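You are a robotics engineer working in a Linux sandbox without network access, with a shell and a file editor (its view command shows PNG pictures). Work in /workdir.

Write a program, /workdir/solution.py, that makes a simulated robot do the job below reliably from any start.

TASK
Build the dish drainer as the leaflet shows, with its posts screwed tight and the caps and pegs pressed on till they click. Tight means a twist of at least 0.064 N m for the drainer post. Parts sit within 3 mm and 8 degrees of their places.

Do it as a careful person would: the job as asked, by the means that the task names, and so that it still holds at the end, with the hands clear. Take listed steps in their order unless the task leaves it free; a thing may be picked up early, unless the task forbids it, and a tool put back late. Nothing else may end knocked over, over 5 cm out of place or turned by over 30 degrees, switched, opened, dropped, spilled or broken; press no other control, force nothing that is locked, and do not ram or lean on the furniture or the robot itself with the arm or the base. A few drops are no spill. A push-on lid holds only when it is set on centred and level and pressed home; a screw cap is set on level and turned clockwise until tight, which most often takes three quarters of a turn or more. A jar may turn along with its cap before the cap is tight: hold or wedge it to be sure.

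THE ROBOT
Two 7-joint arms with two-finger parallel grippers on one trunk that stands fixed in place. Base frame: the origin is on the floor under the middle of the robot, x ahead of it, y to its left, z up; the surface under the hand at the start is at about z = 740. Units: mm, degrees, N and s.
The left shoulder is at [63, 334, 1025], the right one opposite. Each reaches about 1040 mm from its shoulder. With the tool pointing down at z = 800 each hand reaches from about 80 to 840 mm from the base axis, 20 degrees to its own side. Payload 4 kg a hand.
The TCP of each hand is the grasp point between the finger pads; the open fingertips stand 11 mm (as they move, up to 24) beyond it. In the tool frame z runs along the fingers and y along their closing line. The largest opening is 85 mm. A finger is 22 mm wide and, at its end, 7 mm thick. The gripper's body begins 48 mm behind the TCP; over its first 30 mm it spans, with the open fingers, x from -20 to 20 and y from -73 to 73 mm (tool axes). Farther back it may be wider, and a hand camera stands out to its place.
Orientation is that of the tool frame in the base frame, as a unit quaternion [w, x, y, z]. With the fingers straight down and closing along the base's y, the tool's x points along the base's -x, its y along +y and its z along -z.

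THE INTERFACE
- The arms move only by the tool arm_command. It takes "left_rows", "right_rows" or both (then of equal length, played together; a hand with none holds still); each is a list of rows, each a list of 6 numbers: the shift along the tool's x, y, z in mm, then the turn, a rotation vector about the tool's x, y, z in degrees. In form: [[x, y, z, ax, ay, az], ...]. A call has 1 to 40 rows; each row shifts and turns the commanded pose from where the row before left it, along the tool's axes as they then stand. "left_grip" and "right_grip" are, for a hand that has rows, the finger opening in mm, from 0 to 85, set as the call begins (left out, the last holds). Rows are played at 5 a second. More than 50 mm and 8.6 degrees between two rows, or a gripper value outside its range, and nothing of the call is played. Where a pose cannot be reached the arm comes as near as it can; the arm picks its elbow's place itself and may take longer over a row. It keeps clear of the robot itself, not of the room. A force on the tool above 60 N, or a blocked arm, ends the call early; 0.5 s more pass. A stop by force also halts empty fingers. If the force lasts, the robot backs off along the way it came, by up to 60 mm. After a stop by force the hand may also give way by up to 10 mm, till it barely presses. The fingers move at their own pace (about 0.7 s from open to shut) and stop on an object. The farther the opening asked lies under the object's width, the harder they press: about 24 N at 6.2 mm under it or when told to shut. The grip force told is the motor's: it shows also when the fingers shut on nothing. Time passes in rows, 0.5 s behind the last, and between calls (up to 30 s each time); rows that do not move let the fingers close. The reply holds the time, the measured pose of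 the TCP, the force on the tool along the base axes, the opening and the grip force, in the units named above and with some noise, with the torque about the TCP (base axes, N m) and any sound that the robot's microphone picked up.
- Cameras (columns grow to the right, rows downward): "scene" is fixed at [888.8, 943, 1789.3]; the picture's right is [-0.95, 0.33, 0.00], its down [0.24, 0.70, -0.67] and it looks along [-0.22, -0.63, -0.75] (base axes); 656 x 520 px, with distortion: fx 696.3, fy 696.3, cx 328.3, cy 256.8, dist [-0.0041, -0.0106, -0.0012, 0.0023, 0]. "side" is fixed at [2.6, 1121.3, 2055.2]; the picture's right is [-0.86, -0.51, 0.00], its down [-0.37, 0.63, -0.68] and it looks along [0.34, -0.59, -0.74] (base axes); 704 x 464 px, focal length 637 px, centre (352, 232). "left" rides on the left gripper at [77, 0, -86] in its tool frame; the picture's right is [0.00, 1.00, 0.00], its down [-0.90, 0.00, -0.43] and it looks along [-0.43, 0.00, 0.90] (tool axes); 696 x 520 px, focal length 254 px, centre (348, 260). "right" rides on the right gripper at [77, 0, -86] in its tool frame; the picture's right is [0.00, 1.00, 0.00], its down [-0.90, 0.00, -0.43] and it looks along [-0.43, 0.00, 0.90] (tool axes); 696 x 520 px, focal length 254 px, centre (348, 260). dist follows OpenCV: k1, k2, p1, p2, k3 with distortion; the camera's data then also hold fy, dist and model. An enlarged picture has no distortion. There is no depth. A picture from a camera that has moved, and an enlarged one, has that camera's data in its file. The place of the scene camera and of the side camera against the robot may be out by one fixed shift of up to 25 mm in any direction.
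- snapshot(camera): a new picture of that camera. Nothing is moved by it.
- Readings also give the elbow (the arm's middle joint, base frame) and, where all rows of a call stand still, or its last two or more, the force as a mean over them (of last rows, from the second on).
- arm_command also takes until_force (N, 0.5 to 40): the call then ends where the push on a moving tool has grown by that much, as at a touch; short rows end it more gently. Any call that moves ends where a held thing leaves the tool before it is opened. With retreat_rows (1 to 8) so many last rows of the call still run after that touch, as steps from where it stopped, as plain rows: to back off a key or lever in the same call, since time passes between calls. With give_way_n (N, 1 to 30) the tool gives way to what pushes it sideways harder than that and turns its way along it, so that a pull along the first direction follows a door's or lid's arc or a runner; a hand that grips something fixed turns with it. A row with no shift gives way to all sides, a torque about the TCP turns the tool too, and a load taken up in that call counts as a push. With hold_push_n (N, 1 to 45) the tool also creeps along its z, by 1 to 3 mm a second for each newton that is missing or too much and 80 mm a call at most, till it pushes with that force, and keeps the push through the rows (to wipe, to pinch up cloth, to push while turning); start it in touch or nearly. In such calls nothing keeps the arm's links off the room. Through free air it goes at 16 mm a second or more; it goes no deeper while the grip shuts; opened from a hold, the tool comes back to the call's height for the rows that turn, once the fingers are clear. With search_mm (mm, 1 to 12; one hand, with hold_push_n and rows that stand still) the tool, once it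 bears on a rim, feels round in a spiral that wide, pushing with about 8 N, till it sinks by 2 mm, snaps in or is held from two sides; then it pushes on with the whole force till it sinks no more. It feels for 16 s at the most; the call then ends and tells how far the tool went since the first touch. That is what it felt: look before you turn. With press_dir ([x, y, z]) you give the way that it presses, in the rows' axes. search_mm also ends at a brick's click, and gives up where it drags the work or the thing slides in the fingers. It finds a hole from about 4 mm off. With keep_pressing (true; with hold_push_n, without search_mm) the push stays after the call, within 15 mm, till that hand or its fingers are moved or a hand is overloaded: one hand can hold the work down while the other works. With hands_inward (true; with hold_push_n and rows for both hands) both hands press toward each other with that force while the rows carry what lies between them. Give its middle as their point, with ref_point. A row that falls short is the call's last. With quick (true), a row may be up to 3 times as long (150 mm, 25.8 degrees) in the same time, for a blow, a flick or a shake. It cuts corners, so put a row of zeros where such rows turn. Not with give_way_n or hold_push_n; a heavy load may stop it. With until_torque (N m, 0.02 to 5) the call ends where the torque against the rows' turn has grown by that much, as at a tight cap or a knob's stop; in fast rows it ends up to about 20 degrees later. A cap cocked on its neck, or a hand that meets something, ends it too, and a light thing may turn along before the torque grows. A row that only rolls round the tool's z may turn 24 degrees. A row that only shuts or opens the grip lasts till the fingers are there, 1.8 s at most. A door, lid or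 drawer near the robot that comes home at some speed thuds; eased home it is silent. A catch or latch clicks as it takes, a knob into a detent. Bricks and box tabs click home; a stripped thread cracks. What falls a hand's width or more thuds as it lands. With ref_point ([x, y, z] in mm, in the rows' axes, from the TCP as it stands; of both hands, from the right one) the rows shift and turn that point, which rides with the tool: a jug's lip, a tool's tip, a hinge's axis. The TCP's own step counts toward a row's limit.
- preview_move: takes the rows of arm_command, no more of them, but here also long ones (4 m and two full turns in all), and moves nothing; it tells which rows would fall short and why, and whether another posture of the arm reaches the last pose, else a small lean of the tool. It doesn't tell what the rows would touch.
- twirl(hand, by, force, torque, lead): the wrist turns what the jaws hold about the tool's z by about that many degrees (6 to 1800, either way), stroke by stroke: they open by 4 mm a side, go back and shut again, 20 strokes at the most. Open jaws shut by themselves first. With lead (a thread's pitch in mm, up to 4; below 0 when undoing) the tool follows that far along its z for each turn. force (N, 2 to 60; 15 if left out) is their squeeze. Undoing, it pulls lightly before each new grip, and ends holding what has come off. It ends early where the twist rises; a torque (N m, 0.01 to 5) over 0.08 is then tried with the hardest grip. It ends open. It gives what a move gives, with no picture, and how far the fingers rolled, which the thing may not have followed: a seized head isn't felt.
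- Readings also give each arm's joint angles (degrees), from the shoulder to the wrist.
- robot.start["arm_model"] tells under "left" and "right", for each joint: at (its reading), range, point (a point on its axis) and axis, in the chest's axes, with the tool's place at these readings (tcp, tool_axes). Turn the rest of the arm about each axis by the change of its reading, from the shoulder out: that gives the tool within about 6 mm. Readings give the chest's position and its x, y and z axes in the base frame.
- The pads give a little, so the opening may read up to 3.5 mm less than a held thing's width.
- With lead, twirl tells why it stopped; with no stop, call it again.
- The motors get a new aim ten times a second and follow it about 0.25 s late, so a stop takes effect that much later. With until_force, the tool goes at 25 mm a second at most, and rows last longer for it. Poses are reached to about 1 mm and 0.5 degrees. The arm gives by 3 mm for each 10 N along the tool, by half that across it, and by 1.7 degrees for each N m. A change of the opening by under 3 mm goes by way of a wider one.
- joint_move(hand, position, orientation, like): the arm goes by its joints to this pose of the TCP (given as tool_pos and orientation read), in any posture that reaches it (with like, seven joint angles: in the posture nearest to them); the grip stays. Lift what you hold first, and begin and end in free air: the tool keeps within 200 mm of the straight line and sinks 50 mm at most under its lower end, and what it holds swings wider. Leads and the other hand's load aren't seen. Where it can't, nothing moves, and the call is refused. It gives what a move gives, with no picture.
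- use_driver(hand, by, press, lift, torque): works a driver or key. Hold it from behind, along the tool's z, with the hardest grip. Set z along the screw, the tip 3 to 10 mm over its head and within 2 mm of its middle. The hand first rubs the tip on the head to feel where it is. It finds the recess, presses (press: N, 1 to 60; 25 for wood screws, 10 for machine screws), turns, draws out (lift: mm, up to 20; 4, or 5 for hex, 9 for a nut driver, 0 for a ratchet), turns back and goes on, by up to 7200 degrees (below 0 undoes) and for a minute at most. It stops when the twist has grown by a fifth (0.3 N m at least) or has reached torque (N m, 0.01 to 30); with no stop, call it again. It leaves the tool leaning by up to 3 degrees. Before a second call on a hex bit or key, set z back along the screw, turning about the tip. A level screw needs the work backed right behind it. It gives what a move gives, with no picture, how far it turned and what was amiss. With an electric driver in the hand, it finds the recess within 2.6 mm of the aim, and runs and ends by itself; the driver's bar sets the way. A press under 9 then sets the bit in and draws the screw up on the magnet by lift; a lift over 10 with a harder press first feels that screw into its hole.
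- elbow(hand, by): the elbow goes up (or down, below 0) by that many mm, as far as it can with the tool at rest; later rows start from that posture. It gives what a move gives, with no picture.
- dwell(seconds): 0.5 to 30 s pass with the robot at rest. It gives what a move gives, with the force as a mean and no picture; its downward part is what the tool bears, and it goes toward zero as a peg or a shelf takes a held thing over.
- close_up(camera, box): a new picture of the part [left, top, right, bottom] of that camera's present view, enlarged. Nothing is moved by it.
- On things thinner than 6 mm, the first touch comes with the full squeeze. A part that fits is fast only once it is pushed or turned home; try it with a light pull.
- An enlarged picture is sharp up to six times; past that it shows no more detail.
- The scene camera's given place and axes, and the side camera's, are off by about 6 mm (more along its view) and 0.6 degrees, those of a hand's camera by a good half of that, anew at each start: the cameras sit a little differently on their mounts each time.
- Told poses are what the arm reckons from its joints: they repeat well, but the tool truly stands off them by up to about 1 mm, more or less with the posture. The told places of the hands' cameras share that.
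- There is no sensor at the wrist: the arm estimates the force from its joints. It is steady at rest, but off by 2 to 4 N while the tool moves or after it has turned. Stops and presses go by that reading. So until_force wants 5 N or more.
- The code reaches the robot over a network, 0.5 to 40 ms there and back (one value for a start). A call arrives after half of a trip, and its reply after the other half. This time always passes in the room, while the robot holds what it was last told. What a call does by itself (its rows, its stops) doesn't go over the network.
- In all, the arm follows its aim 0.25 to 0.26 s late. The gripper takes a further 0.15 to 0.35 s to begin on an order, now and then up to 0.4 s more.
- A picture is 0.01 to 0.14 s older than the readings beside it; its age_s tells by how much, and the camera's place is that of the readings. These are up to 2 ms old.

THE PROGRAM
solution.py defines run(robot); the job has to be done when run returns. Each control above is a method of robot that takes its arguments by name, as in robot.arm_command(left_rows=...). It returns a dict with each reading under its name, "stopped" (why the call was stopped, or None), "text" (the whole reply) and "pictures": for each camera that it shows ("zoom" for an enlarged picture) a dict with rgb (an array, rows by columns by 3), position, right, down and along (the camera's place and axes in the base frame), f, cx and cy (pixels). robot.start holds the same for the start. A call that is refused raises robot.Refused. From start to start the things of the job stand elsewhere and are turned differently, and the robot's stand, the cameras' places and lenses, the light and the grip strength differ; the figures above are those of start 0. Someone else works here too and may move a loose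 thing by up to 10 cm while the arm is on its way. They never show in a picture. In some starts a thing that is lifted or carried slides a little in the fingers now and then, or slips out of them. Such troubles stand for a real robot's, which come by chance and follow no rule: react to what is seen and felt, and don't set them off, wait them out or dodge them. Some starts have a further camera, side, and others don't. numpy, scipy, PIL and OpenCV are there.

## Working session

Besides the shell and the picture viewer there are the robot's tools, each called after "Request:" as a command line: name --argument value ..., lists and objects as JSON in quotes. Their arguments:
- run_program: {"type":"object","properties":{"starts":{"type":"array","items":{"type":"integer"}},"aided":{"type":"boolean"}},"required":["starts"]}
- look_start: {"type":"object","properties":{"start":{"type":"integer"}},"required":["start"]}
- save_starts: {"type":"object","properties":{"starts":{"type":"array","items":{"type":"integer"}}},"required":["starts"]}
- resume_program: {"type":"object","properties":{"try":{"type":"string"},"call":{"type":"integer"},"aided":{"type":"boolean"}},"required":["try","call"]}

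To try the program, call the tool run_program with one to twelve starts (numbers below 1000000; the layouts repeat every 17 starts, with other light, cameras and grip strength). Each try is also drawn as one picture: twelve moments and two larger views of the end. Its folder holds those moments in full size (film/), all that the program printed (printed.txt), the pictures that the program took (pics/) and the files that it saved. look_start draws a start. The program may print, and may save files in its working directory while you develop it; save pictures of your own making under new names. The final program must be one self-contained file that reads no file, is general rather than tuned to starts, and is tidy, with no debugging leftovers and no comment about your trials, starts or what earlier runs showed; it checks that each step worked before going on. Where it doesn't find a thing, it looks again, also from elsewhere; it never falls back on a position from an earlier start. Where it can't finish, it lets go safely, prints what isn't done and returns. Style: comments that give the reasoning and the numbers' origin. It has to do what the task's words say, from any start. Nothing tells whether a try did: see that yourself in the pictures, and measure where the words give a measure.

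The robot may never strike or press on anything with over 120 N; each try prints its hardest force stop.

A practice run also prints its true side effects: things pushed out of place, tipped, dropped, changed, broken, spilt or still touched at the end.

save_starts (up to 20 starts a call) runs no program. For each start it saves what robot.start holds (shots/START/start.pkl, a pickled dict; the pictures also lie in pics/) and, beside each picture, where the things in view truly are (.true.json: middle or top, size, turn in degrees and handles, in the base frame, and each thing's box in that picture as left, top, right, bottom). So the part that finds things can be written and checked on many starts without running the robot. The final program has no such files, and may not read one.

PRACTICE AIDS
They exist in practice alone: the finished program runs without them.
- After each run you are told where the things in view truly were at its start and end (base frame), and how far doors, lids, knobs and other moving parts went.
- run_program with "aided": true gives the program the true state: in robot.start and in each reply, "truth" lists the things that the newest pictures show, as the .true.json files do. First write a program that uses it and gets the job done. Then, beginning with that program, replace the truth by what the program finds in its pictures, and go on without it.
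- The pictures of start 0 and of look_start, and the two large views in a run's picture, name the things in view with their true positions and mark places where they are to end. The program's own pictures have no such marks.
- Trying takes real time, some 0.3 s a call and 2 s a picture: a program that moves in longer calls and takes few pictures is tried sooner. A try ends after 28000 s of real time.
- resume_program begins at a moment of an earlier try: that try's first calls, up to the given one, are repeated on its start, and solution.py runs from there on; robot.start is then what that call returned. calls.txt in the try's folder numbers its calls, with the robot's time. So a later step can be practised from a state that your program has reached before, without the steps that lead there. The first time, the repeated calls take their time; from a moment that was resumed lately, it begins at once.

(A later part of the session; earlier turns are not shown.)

```bash
cd /workdir && python3 dev/lg.py 017_start8 1579 1690 | cut -c1-235 | head -40; cat dev/show.py
```

```text
1579 r set_fingers/travel 1 {'right_grip': 0.0} [286.2 46.4 993.8] y-102 t[0. 0.] F [-0.7, 0.8, -0.2] w 0.0 29.2 !! stops so far: 2
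1579 PRINT Setback: injected drop.
1579 ==== install peg 14 real 3849
1580 r set_fingers/let_go 1 {'right_grip': 26.0} [286.2 46.4 993.8] y-102 t[0. 0.] F [-1.0, 0.6, 0.1] w 26.0 0.1 !! stops so far: 2
1581 r settle/rise 5 [286.2 46.1 1039. ] y-102 t[0. 0.] F [0.5, -0.5, -0.3] w 26.0 0.0 !! stops so far: 2
1582 r travel/travel 1 {'right_grip': 85.0} [266.3 -28.6 1033.3] y-105 t[0. -0.] F [-0.6, -1.0, -0.1] w 85.2 0.0 !! stops so far: 2
1583 r travel/travel 3 [265.7 -27.5 1034. ] y-105 t[-0. 0.] F [0.1, -1.1, 0.7] w 85.2 0.0 !! stops so far: 2
1585 r travel/travel 3 {'right_grip': 85.0} [220.1 161.2 964.4] y-60 t[-0. -0.] F [-1.8, 1.1, 0.2] w 85.2 0.0 !! stops so far: 2
1586 r travel/travel 3 [219.3 161.9 962.5] y-60 t[0. 0.] F [-0.4, 0.5, 0.5] w 85.2 0.1 !! stops so far: 2
1588 r travel/travel 2 {'right_grip': 85.0} [185.5 74.2 955.1] y-30 t[9. 0.] F [-1.1, -0.1, 1.1] w 85.2 0.1 !! stops so far: 2
1589 r travel/travel 2 {'right_grip': 85.0} [152.9 -13.2 954.6] y-0 t[18. -0.] F [-0.4, 1.9, 1.4] w 85.2 0.1 !! stops so far: 2
1590 r travel/travel 3 [153.9 -13.6 955. ] y0 t[18. 0.] F [-0.6, 1.4, 1.3] w 85.2 0.0 !! stops so far: 2
1591  find peg True [1584, 1587, 1591] 3s a0.46 n73 c[292.5 116.9 886.7] lean 87 | a0.44 n75 c[292.9 96.2 885.5] lean 86 | a0.42 n43 c[298.2 138.6 885.2] lean 105
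1592 l travel/travel 4 {'left_grip': 85.0} [253.2 183.3 1034. ] y120 t[1. -0.] F [1.5, 0.2, 0.3] w 85.2 0.0 !! stops so far: 2
1593 l travel/travel 3 [255.5 183.3 1034.1] y120 t[-1. 0.] F [1.5, -0.3, 0.4] w 85.2 0.0 !! stops so far: 2
1595 l travel/travel 4 [349.8 450.1 1020.7] y-180 t[0. 0.] F [0.5, -1.0, 0.9] w 85.2 0.1 !! stops so far: 2
1596 l travel/travel 3 [349.5 450.4 1019.4] y-180 t[-0. -0.] F [1.1, -1.2, 1.2] w 85.2 0.0 !! stops so far: 2
1597 l unwind/move joint_move [349.4 450. 1019.7] y-180 t[-0. 0.] F [0.8, -0.8, 0.5] w 85.2 0.0 !! stops so far: 2
1598 r travel/travel 6 [249.6 -228.1 983.4] y-89 t[9. 0.] F [-0.4, 0.2, 1.1] w 85.2 0.0 !! stops so far: 2
1599 r mind_elbow/travel elbow [249.7 -227.8 983.4] y-89 t[9. -0.] F [-0.2, 0.5, 0.3] w 85.2 0.1 !! right hand out of reach, approached as far as the arm can: row 1 | stops so far: 2
1600 r travel/travel 6 [350.8 -450.5 1019.1] y180 t[0. 0.] F [-1.1, -0.3, 1.5] w 85.2 0.1 !! stops so far: 2
1601 r travel/travel 3 [349.8 -449.2 1020.2] y-180 t[-0. -0.] F [0.4, -0.7, -0.4] w 85.2 0.1 !! stops so far: 2
1602 l travel/travel 6 {'left_grip': 85.0} [220. 83.5 1004.9] y90 t[18. -0.] F [1.0, -0.4, 0.0] w 85.2 0.1 !! stops so far: 2
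1603 l travel/travel 3 [218.5 81.4 1005.7] y90 t[18. -0.] F [0.7, -0.6, -0.8] w 85.2 0.1 !! stops so far: 2
1604  fit#303 examine peg [1594, 1604] a0.34 n52 c [294.2 117.6 881.2] lean 80.6 d [1.6 0.7 -5.6] [6.3 -1.5 0. ]
1604  find peg True [1594, 1604] 2s a0.51 n57 c[337.8 143.9 789.2] lean 80
1604  > examine False peg c[292.5 116.9 886.7] lean 87 yaw 148
1605 l travel/travel 3 {'left_grip': 85.0} [254.6 163.4 1032.3] y120 t[-1. -0.] F [0.5, -1.3, -0.4] w 85.2 0.1 !! stops so far: 2
1606 l travel/travel 3 [254.7 162.6 1032.3] y120 t[0. -0.] F [1.3, -1.1, 0.3] w 85.2 0.0 !! stops so far: 2
1608 l travel/travel 3 {'left_grip': 85.0} [219.7 61.6 1004.2] y90 t[18. 0.] F [1.4, -0.4, -1.1] w 85.2 0.1 !! stops so far: 2
1609 l travel/travel 3 [219.8 61.7 1003.4] y90 t[18. -0.] F [1.8, -0.7, 0.7] w 85.2 0.1 !! stops so far: 2
1610  fit#304 examine peg [1607, 1610] a0.32 n51 c [293.8 99. 881.8] lean 80.6 d [0.9 2.8 -3.7] [5.3 0.5 -2.2]
1610  find peg True [1607, 1610] 2s a0.47 n56 c[337.4 130.4 789.2] lean 90
1610  > examine False peg c[292.9 96.2 885.5] lean 86 yaw 74
1611 l travel/travel 3 {'left_grip': 85.0} [259.8 205.4 1032.4] y120 t[-0. 0.] F [0.6, -0.2, 0.5] w 85.2 0.0 !! stops so far: 2
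1612 l travel/travel 3 [260.6 204.7 1032.4] y120 t[0. 0.] F [0.1, -0.8, 0.6] w 85.2 0.1 !! stops so far: 2
1614 l travel/travel 3 {'left_grip': 85.0} [224. 104. 1002.8] y90 t[18. -0.] F [2.1, -0.4, 0.0] w 85.2 0.1 !! stops so far: 2
1615 l travel/travel 3 [225. 104.6 1003.8] y90 t[18. 0.] F [0.7, -0.2, -0.5] w 85.2 0.1 !! stops so far: 2
1616  fit#305 examine peg [1613, 1616] a0.23 n34 c [296.9 138.6 881.4] lean 104.7 d [-1.3 -0. -3.7] [-0.7 1. -0.7]
1616  find peg True [1613, 1616] 2s a0.50 n56 c[338.3 165.6 783.5] lean 78
# show.py RUN item... ; item = fit number, or vN for a plain view
exec(open('/workdir/dev/lib.py').read())
ims=[];lab=[];run=sys.argv[1]
for a in sys.argv[2:]:
    if ':' in a: run,a=a.split(':')
    if a[0]=='v': ims.append(getv(run,int(a[1:])).rgb);lab.append(a)
    else:
        F=getf(run,int(a))
        for v in F['views']: ims.append(draw(v,[(F['shape'],F['pose'])],F['known']));lab.append(f'#{a} v{v.n}')
mont(ims,'/workdir/tmp/a.png',3 if len(ims)!=4 else 2,float(os.environ.get('S',.85)),lab)
```

```bash
cd /workdir && python3 dev/lg.py 017_start8 967 1262 | cut -c1-205 | grep -v "set_fingers\|take/take\|travel/travel\|settle/\|mind_elbow\|at_rest" | sed 's/ !! stops so far: .$//' | head -64
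```

```text
967 PRINT Setback: injected drop.
967 ==== install post 8 real 2390
978  find post True [972, 975, 978] 4s a0.95 n141 c[315.9 390.5 755.2] lean 90 | a0.93 n138 c[330.2 401.8 755.2] lean 90
984  fit#200 examine post [981, 984] a0.92 n200 c [316.2 390.4 755. ] lean 90.1 d [0.3 -0.2 -0.1] [-0.2 -0.3 -0.4]
984  > examine True post c[316.2 390.4 755. ] lean 90 yaw -142
990  fit#202 examine post [987, 990] a0.93 n201 c [316.2 390.7 755.1] lean 90.2 d [-0. 0.3 0.1] [0.2 -0.1 0.1]
990  > examine True post c[316.2 390.7 755.1] lean 90 yaw -140
990  > sits install False [228.5 -3.2 90. ]
990  > plan ('left', (11.5), '[415.3 72.7 759.3] [-100.8 41.8 100.8]', '[307.1 376.3 776.3] y-142 t[12. 9.]', '[21.2 -5.7 80. ] [-119.3 15.7 119.3]', 20) 2s
993  fit#204 take post [993] a0.95 n137 c [316.2 390.3 755. ] lean 90.0 d [-0. -0.3 -0. ] [-0. 0. 0.]
995 l lower/take 6 [307.9 375.7 776.2] y-142 t[12. 9.] F [1.1, -0.1, 0.5] w 34.3 0.0
1002 l lower/put_down 9 [358.9 128.6 780.8] y135 t[0. -0.] F [0.7, -0.6, 0.9] w 13.6 35.7
1011  fit#205 examine post [1008, 1011] a0.92 n200 c [370. 118. 760.] lean 89.7 d [0. 0.3 1.3] [-0.1 0.7 0.1]
1011  > examine True post c[382.8 105.4 759.5] lean 90 yaw -45
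1011  > plan ('right', (13.1), '[415.3 72.7 759.3] [-100.8 41.8 100.8]', '[394.1 94.1 778. ] y135 t[0. 0.]', '[18.5 -0. 80. ] [-0. -90. -0.]', 20) 2s
1017  fit#207 take post [1017] a0.98 n111 c [383.4 105.3 759.4] lean 89.9 d [0.6 -0.1 -0.1] [-0.1 -0.1 0.2]
1018 r lower/take 6 [394.5 94. 778.6] y135 t[0. 0.] F [-2.6, 2.7, 0.6] w 34.3 0.2
1026 r lower/put_down 9 [358.8 128.8 778.5] y-45 t[-0. -0.] F [0.7, -0.4, 1.5] w 13.6 35.6
1035  fit#208 examine post [1032, 1035] a0.98 n191 c [370.1 118. 758.5] lean 90.0 d [-0. 0.5 -0.9] [0.3 -0.2 -0.2]
1035  > examine True post c[382.6 105.2 759.1] lean 90 yaw 134
1035  > plan ('right', (13.0), '[415.3 72.7 759.3] [-100.8 41.8 100.8]', '[393.9 93.9 777.6] y135 t[-0. -0.]', '[18.5 0. 80. ] [0. -90. 0.]', 20) 2s
1041  fit#210 take post [1041] a0.99 n112 c [382.6 105.1 759.1] lean 89.9 d [0. -0.1 -0. ] [-0. -0. 0.2]
1042 r lower/take 6 [394.3 94.7 777.2] y135 t[0. -0.] F [0.6, 0.0, 0.4] w 33.7 0.1
1050 r lower/put_down 9 [359.2 128.8 776.8] y-45 t[0. 0.] F [0.2, 1.7, 1.5] w 13.6 35.9
1059  fit#211 examine post [1056, 1059] a0.95 n188 c [369.9 118. 759.2] lean 89.6 d [-0.3 0.2 0.5] [0.7 -0.4 0.1]
1059  > examine True post c[382.6 105.4 759.2] lean 90 yaw -45
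1059  > plan ('right', (13.0), '[415.3 72.7 759.3] [-100.8 41.8 100.8]', '[394. 94.1 777.7] y135 t[0. 0.]', '[18.5 -0. 80. ] [-0. -90. -0.]', 20) 2s
1065  fit#213 take post [1065] a0.96 n109 c [382.6 105.2 759.2] lean 90.1 d [-0. -0.2 -0.1] [0. 0. 0.1]
1066 r lower/take 6 [393.8 94. 778. ] y135 t[0. -0.] F [0.6, -1.5, 0.3] w 34.0 0.0
1074 r lower/put_down 9 [359.3 129.4 777.7] y-45 t[-0. 0.] F [1.6, -0.6, 3.1] w 13.6 36.4
1083  fit#214 examine post [1080, 1083] a0.97 n190 c [370. 118.9 758.8] lean 90.0 d [-0.5 0.7 -0.1] [0.4 -0.3 0.3]
1083  > examine True post c[382.7 106.2 759.2] lean 90 yaw 135
1083 PRINT Setback: the post did not stay as it was set down.
1083 ==== install post 8 real 2701
1089  fit#216 examine post [1086, 1089] a0.98 n195 c [382.8 106. 758. ] lean 89.8 d [0.1 -0.2 -1.2] [-0.1 -0.2 -0.1]
1089  > examine True post c[382.7 105.8 759.1] lean 90 yaw 135
1095  fit#218 examine post [1092, 1095] a0.96 n192 c [382.5 106.1 758.8] lean 90.0 d [-0.2 0.4 -0.2] [0.2 -0.1 0.1]
1095  > examine True post c[382.4 106.1 759.2] lean 90 yaw 135
1095  > sits install False [60.2 0.9 90. ]
1095  > plan ('right', (11.6), '[415.3 72.7 759.3] [-100.8 41.8 100.8]', '[391.7 96.9 777.7] y135 t[-0. -0.]', '[18.5 0. 77. ] [0. -90. 0.]', 20) 1s
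1100  fit#220 take post [1100] a0.99 n112 c [382.6 106.2 759.2] lean 89.9 d [0.1 0.1 -0. ] [-0. -0. 0.1]
1102 r lower/take 6 [392.1 96.9 777. ] y135 t[-0. -0.] F [0.1, -0.8, 0.1] w 34.0 0.2
1110 r lower/put_down 9 [361.2 128.1 776.8] y-45 t[0. 0.] F [-1.4, 0.0, -1.0] w 13.6 36.2
1119  fit#221 examine post [1116, 1119] a0.95 n187 c [370.1 118.7 759.1] lean 89.6 d [-0.4 0. 0. ] [0.8 -0.3 -0.1]
1119  > examine True post c[382.8 105.9 759.2] lean 90 yaw -46
1119  > plan ('right', (12.5), '[415.3 72.7 759.3] [-100.8 41.8 100.8]', '[389.9 98.7 777.7] y135 t[0. 0.]', '[18.5 -0. 74. ] [-0. -90. -0.]', 20) 1s
1125  fit#223 take post [1125] a0.98 n114 c [382.6 105.8 759.1] lean 90.0 d [-0.2 -0. -0.1] [-0. -0. 0.]
1126 r lower/take 6 [389.5 98.7 777.7] y135 t[0. 0.] F [-0.1, -1.9, -0.1] w 34.0 0.0
1134 r lower/put_down 9 [362.5 124.6 777.6] y-45 t[-0. -0.] F [1.6, -2.0, 1.1] w 13.6 35.7
1143  fit#224 examine post [1140, 1143] a0.93 n185 c [368.9 118.5 759.5] lean 90.1 d [-0.6 1. 0.5] [0.6 -0.4 0.2]
1143  > examine True post c[381.7 105.8 759.4] lean 90 yaw -174
1143  > plan ('right', (11.8), '[415.3 72.7 759.3] [-100.8 41.8 100.8]', '[390.9 96.6 777.8] y135 t[-0. -0.]', '[18.5 -0. 77. ] [-0. -90. -0.]', 20) 1s
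1149  fit#226 take post [1149] a0.98 n112 c [382.1 105.5 759.3] lean 89.9 d [0.4 -0.4 -0.1] [-0.1 -0.1 -0. ]
1150 r lower/take 6 [390.8 96.5 778. ] y135 t[0. -0.] F [0.5, 1.1, -1.1] w 34.3 0.0
1158 r lower/put_down 9 [361.2 127.4 777.9] y-45 t[-0. 0.] F [0.2, 0.6, -0.5] w 13.6 35.8
1167  fit#227 examine post [1164, 1167] a0.94 n185 c [370.2 118.7 759. ] lean 89.5 d [0.1 0.1 -0.2] [0.9 -0.3 0.2]
1167  > examine True post c[383. 106. 759.2] lean 90 yaw -45
1167  > plan ('right', (11.7), '[415.3 72.7 759.3] [-100.8 41.8 100.8]', '[392.2 96.9 777.6] y135 t[0. 0.]', '[18.5 -0. 77. ] [-0. -90. -0.]', 20) 1s
1173  fit#229 take post [1173] a0.97 n111 c [382.7 106. 759.1] lean 90.0 d [-0.3 -0.1 -0.1] [-0. -0. 0.1]
1174 r lower/take 6 [392.6 96.5 777.2] y136 t[0. -0.] F [-2.1, -0.2, -0.2] w 34.0 0.1
1182 r lower/put_down 9 [359.1 127.6 777.3] y-44 t[-0. 0.] F [0.0, -0.5, 2.1] w 13.6 35.6
1191  fit#230 examine post [1188, 1191] a0.96 n189 c [368.3 118.7 759.3] lean 90.0 d [-0.5 0.7 0.1] [-0.9 0.9 0.3]
1191  > examine True post c[381.2 106.1 759.3] lean 90 yaw 140
1191 PRINT Setback: the post did not stay as it was set down.
```

```bash
cd /workdir && grep -h "robot's body" runs/01[4-7]*/log.txt | awk '{$1="";$2="";print}' | sed -E 's/ F \[.*w / w /; s/(right|left) hand out of reach, approached as far as the arm can: //' | cut -c1-170 | awk '{k=$1; if(c[$1 $2 int($5/30)]++<1) print}' | head -30; python3 dev/lg.py 017_start8 612 622 a | cut -c1-260
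```

```text
  r travel/travel 12 [401.4 249.3 822.4] y49 t[ 21. -23.] w 6: the arm would meet the robot's body; short by 10.0 mm and 7.0 degrees)
  r settle/carry 3 [445.9 159.2 839.4] y179 t[ -1. -55.] w 2: the arm would meet the robot's body; short by 9.0 mm and 0.0 degrees)
  r press/insert 10 {'hold_push_n': 8, 'search_mm': 4} [445.8 158.8 836.9] y179 t[ -1. -55.] w 1: the arm would meet the robot's body; short by 0.0 mm and 0.0 degrees)
  r travel/travel 13 [367.3 309.4 831.7] y29 t[ 25. -17.] w 2: the arm would meet the robot's body; short by 9.0 mm and 4.0 degrees)
  r settle/rise 3 [445.6 158.8 842.6] y179 t[ -1. -55.] w the measured one
  PRINT Setback: the right hand stopped in row 3 (right hand): the arm was blocked (arm near the robot's body); the commanded pose is now the measured one.
613  fit#142 base_in drainer [611] a0.86 n112 c [454.5 114. 751. ] lean 0.0 d [-0.2 0.2 0.1] [-0. 0. -0.]
613  fit#143 base_in drainer [613] a0.81 n161 c [454.1 114.3 751.2] lean 0.0 d [-0.6 0.5 0.3] [0. 0. -0.2]
613  fit#144 look_at_held hoop [612, 613] a0.89 n253 c [468. 114.5 833.1] lean 0.2 d [-0.2 0.1 0.1] [0. -0.1 0.2]
614 r settle/carry 3 [445.7 158.4 834.2] y179 t[-1. -55.] F [-0.7, -0.3, -0.4] w 6.0 33.8 j7 -27 ey 25 j1 102 !! right hand out of reach, approached as far as the arm can: row 2 (row 2: the arm would meet the robot's body; short b
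615 r settle/carry 2 [445.7 158.5 834.4] y179 t[-1. -55.] F [-0.8, -0.5, -0.2] w 6.0 34.1 j7 -27 ey 25 j1 102 !! right hand out of reach, approached as far as the arm can: row 1 (row 1: the arm would meet the robot's body; short b
616 r settle/carry 2 [445.7 158.5 834.5] y179 t[-1. -55.] F [-0.8, -0.3, -0.4] w 6.0 34.5 j7 -27 ey 26 j1 102 !! right hand out of reach, approached as far as the arm can: row 1 (row 1: the arm would meet the robot's body; short b
617 r lower/insert 11 [445.7 158.5 834.5] y179 t[-1. -55.] F [-0.1, -0.6, -0.1] w 6.0 34.2 j7 -27 ey 26 j1 102
618 r press/insert 10 {'hold_push_n': 8, 'search_mm': 4} [445.7 158.5 834.3] y179 t[-1. -55.] F [-0.7, 0.7, -0.4] w 6.0 34.2 j7 -27 ey 25 j1 102 !! stops so far: 1 | stop2: the arm was blocked (arm near the robot's body)
619 r settle/rise 3 [445.6 158.8 842.6] y179 t[-1. -55.] F [-1.1, -1.5, -0.6] w 6.0 33.6 j7 -26 ey 29 j1 102 !! stops so far: 2 | stop3: the arm was blocked (arm near the robot's body)
619 PRINT Setback: the right hand stop3: the arm was blocked (arm near the robot's body).
619 ==== install hoop 4 real 1493
620 l travel/travel 4 [349.9 449.8 1019.9] y180 t[-0. -0.] F [0.6, -1.4, 1.8] w 85.2 0.1 j7 24 ey 336 j1 0 !! stops so far: 2
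621 l travel/travel 3 [350.3 449.9 1020.2] y180 t[-0. 0.] F [0.4, -1.1, 1.0] w 85.2 0.0 j7 24 ey 336 j1 0 !! stops so far: 2
622 r travel/travel 2 [445.5 158.6 870.3] y179 t[-1. -55.] F [0.5, -2.1, -0.3] w 6.0 34.1 j7 -23 ey 42 j1 102 !! stops so far: 2
```

```bash
cd /workdir && S=.62 python3 dev/show.py 017_start8 v1008 v1011 v1032 v1035 v981 v984; python3 dev/lg.py 017_start8 1191 1325 | grep -E 'plan|examine True|PRINT' | cut -c1-170
```

```text
1191  > examine True post c[381.2 106.1 759.3] lean 90 yaw 140
1191 PRINT Setback: the post did not stay as it was set down.
1197  > examine True post c[381.4 105.6 759.1] lean 90 yaw 135
1203  > examine True post c[381.3 105.9 759.3] lean 90 yaw -44
1203  > plan ('right', (10.8), '[415.3 72.7 759.3] [-100.8 41.8 100.8]', '[392.7 94.7 777.8] y136 t[0. 0.]', '[18.5 0. 80. ] [0. -90. 0.]', 20) 1s
1226  > examine True post c[382.6 105.4 759.3] lean 90 yaw -45
1226  > plan ('right', (11.7), '[415.3 72.7 759.3] [-100.8 41.8 100.8]', '[391.9 96.3 777.7] y135 t[0. 0.]', '[18.5 -0. 77. ] [-0. -90. -0.]', 20) 2s
1237 PRINT Setback: the right hand stop9: the held thing left the tool.
1255  > examine True post c[381.3 81.2 759.3] lean 90 yaw -36
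1261  > examine True post c[381.1 81.1 759.2] lean 90 yaw -23
1261  > plan ('right', (27.5), True, '[356.6 93.1 779. ] y-26 t[-20. -40.]', '[19.8 -0. 91.3] [-0. -135. -0.]', 20) 0s
```

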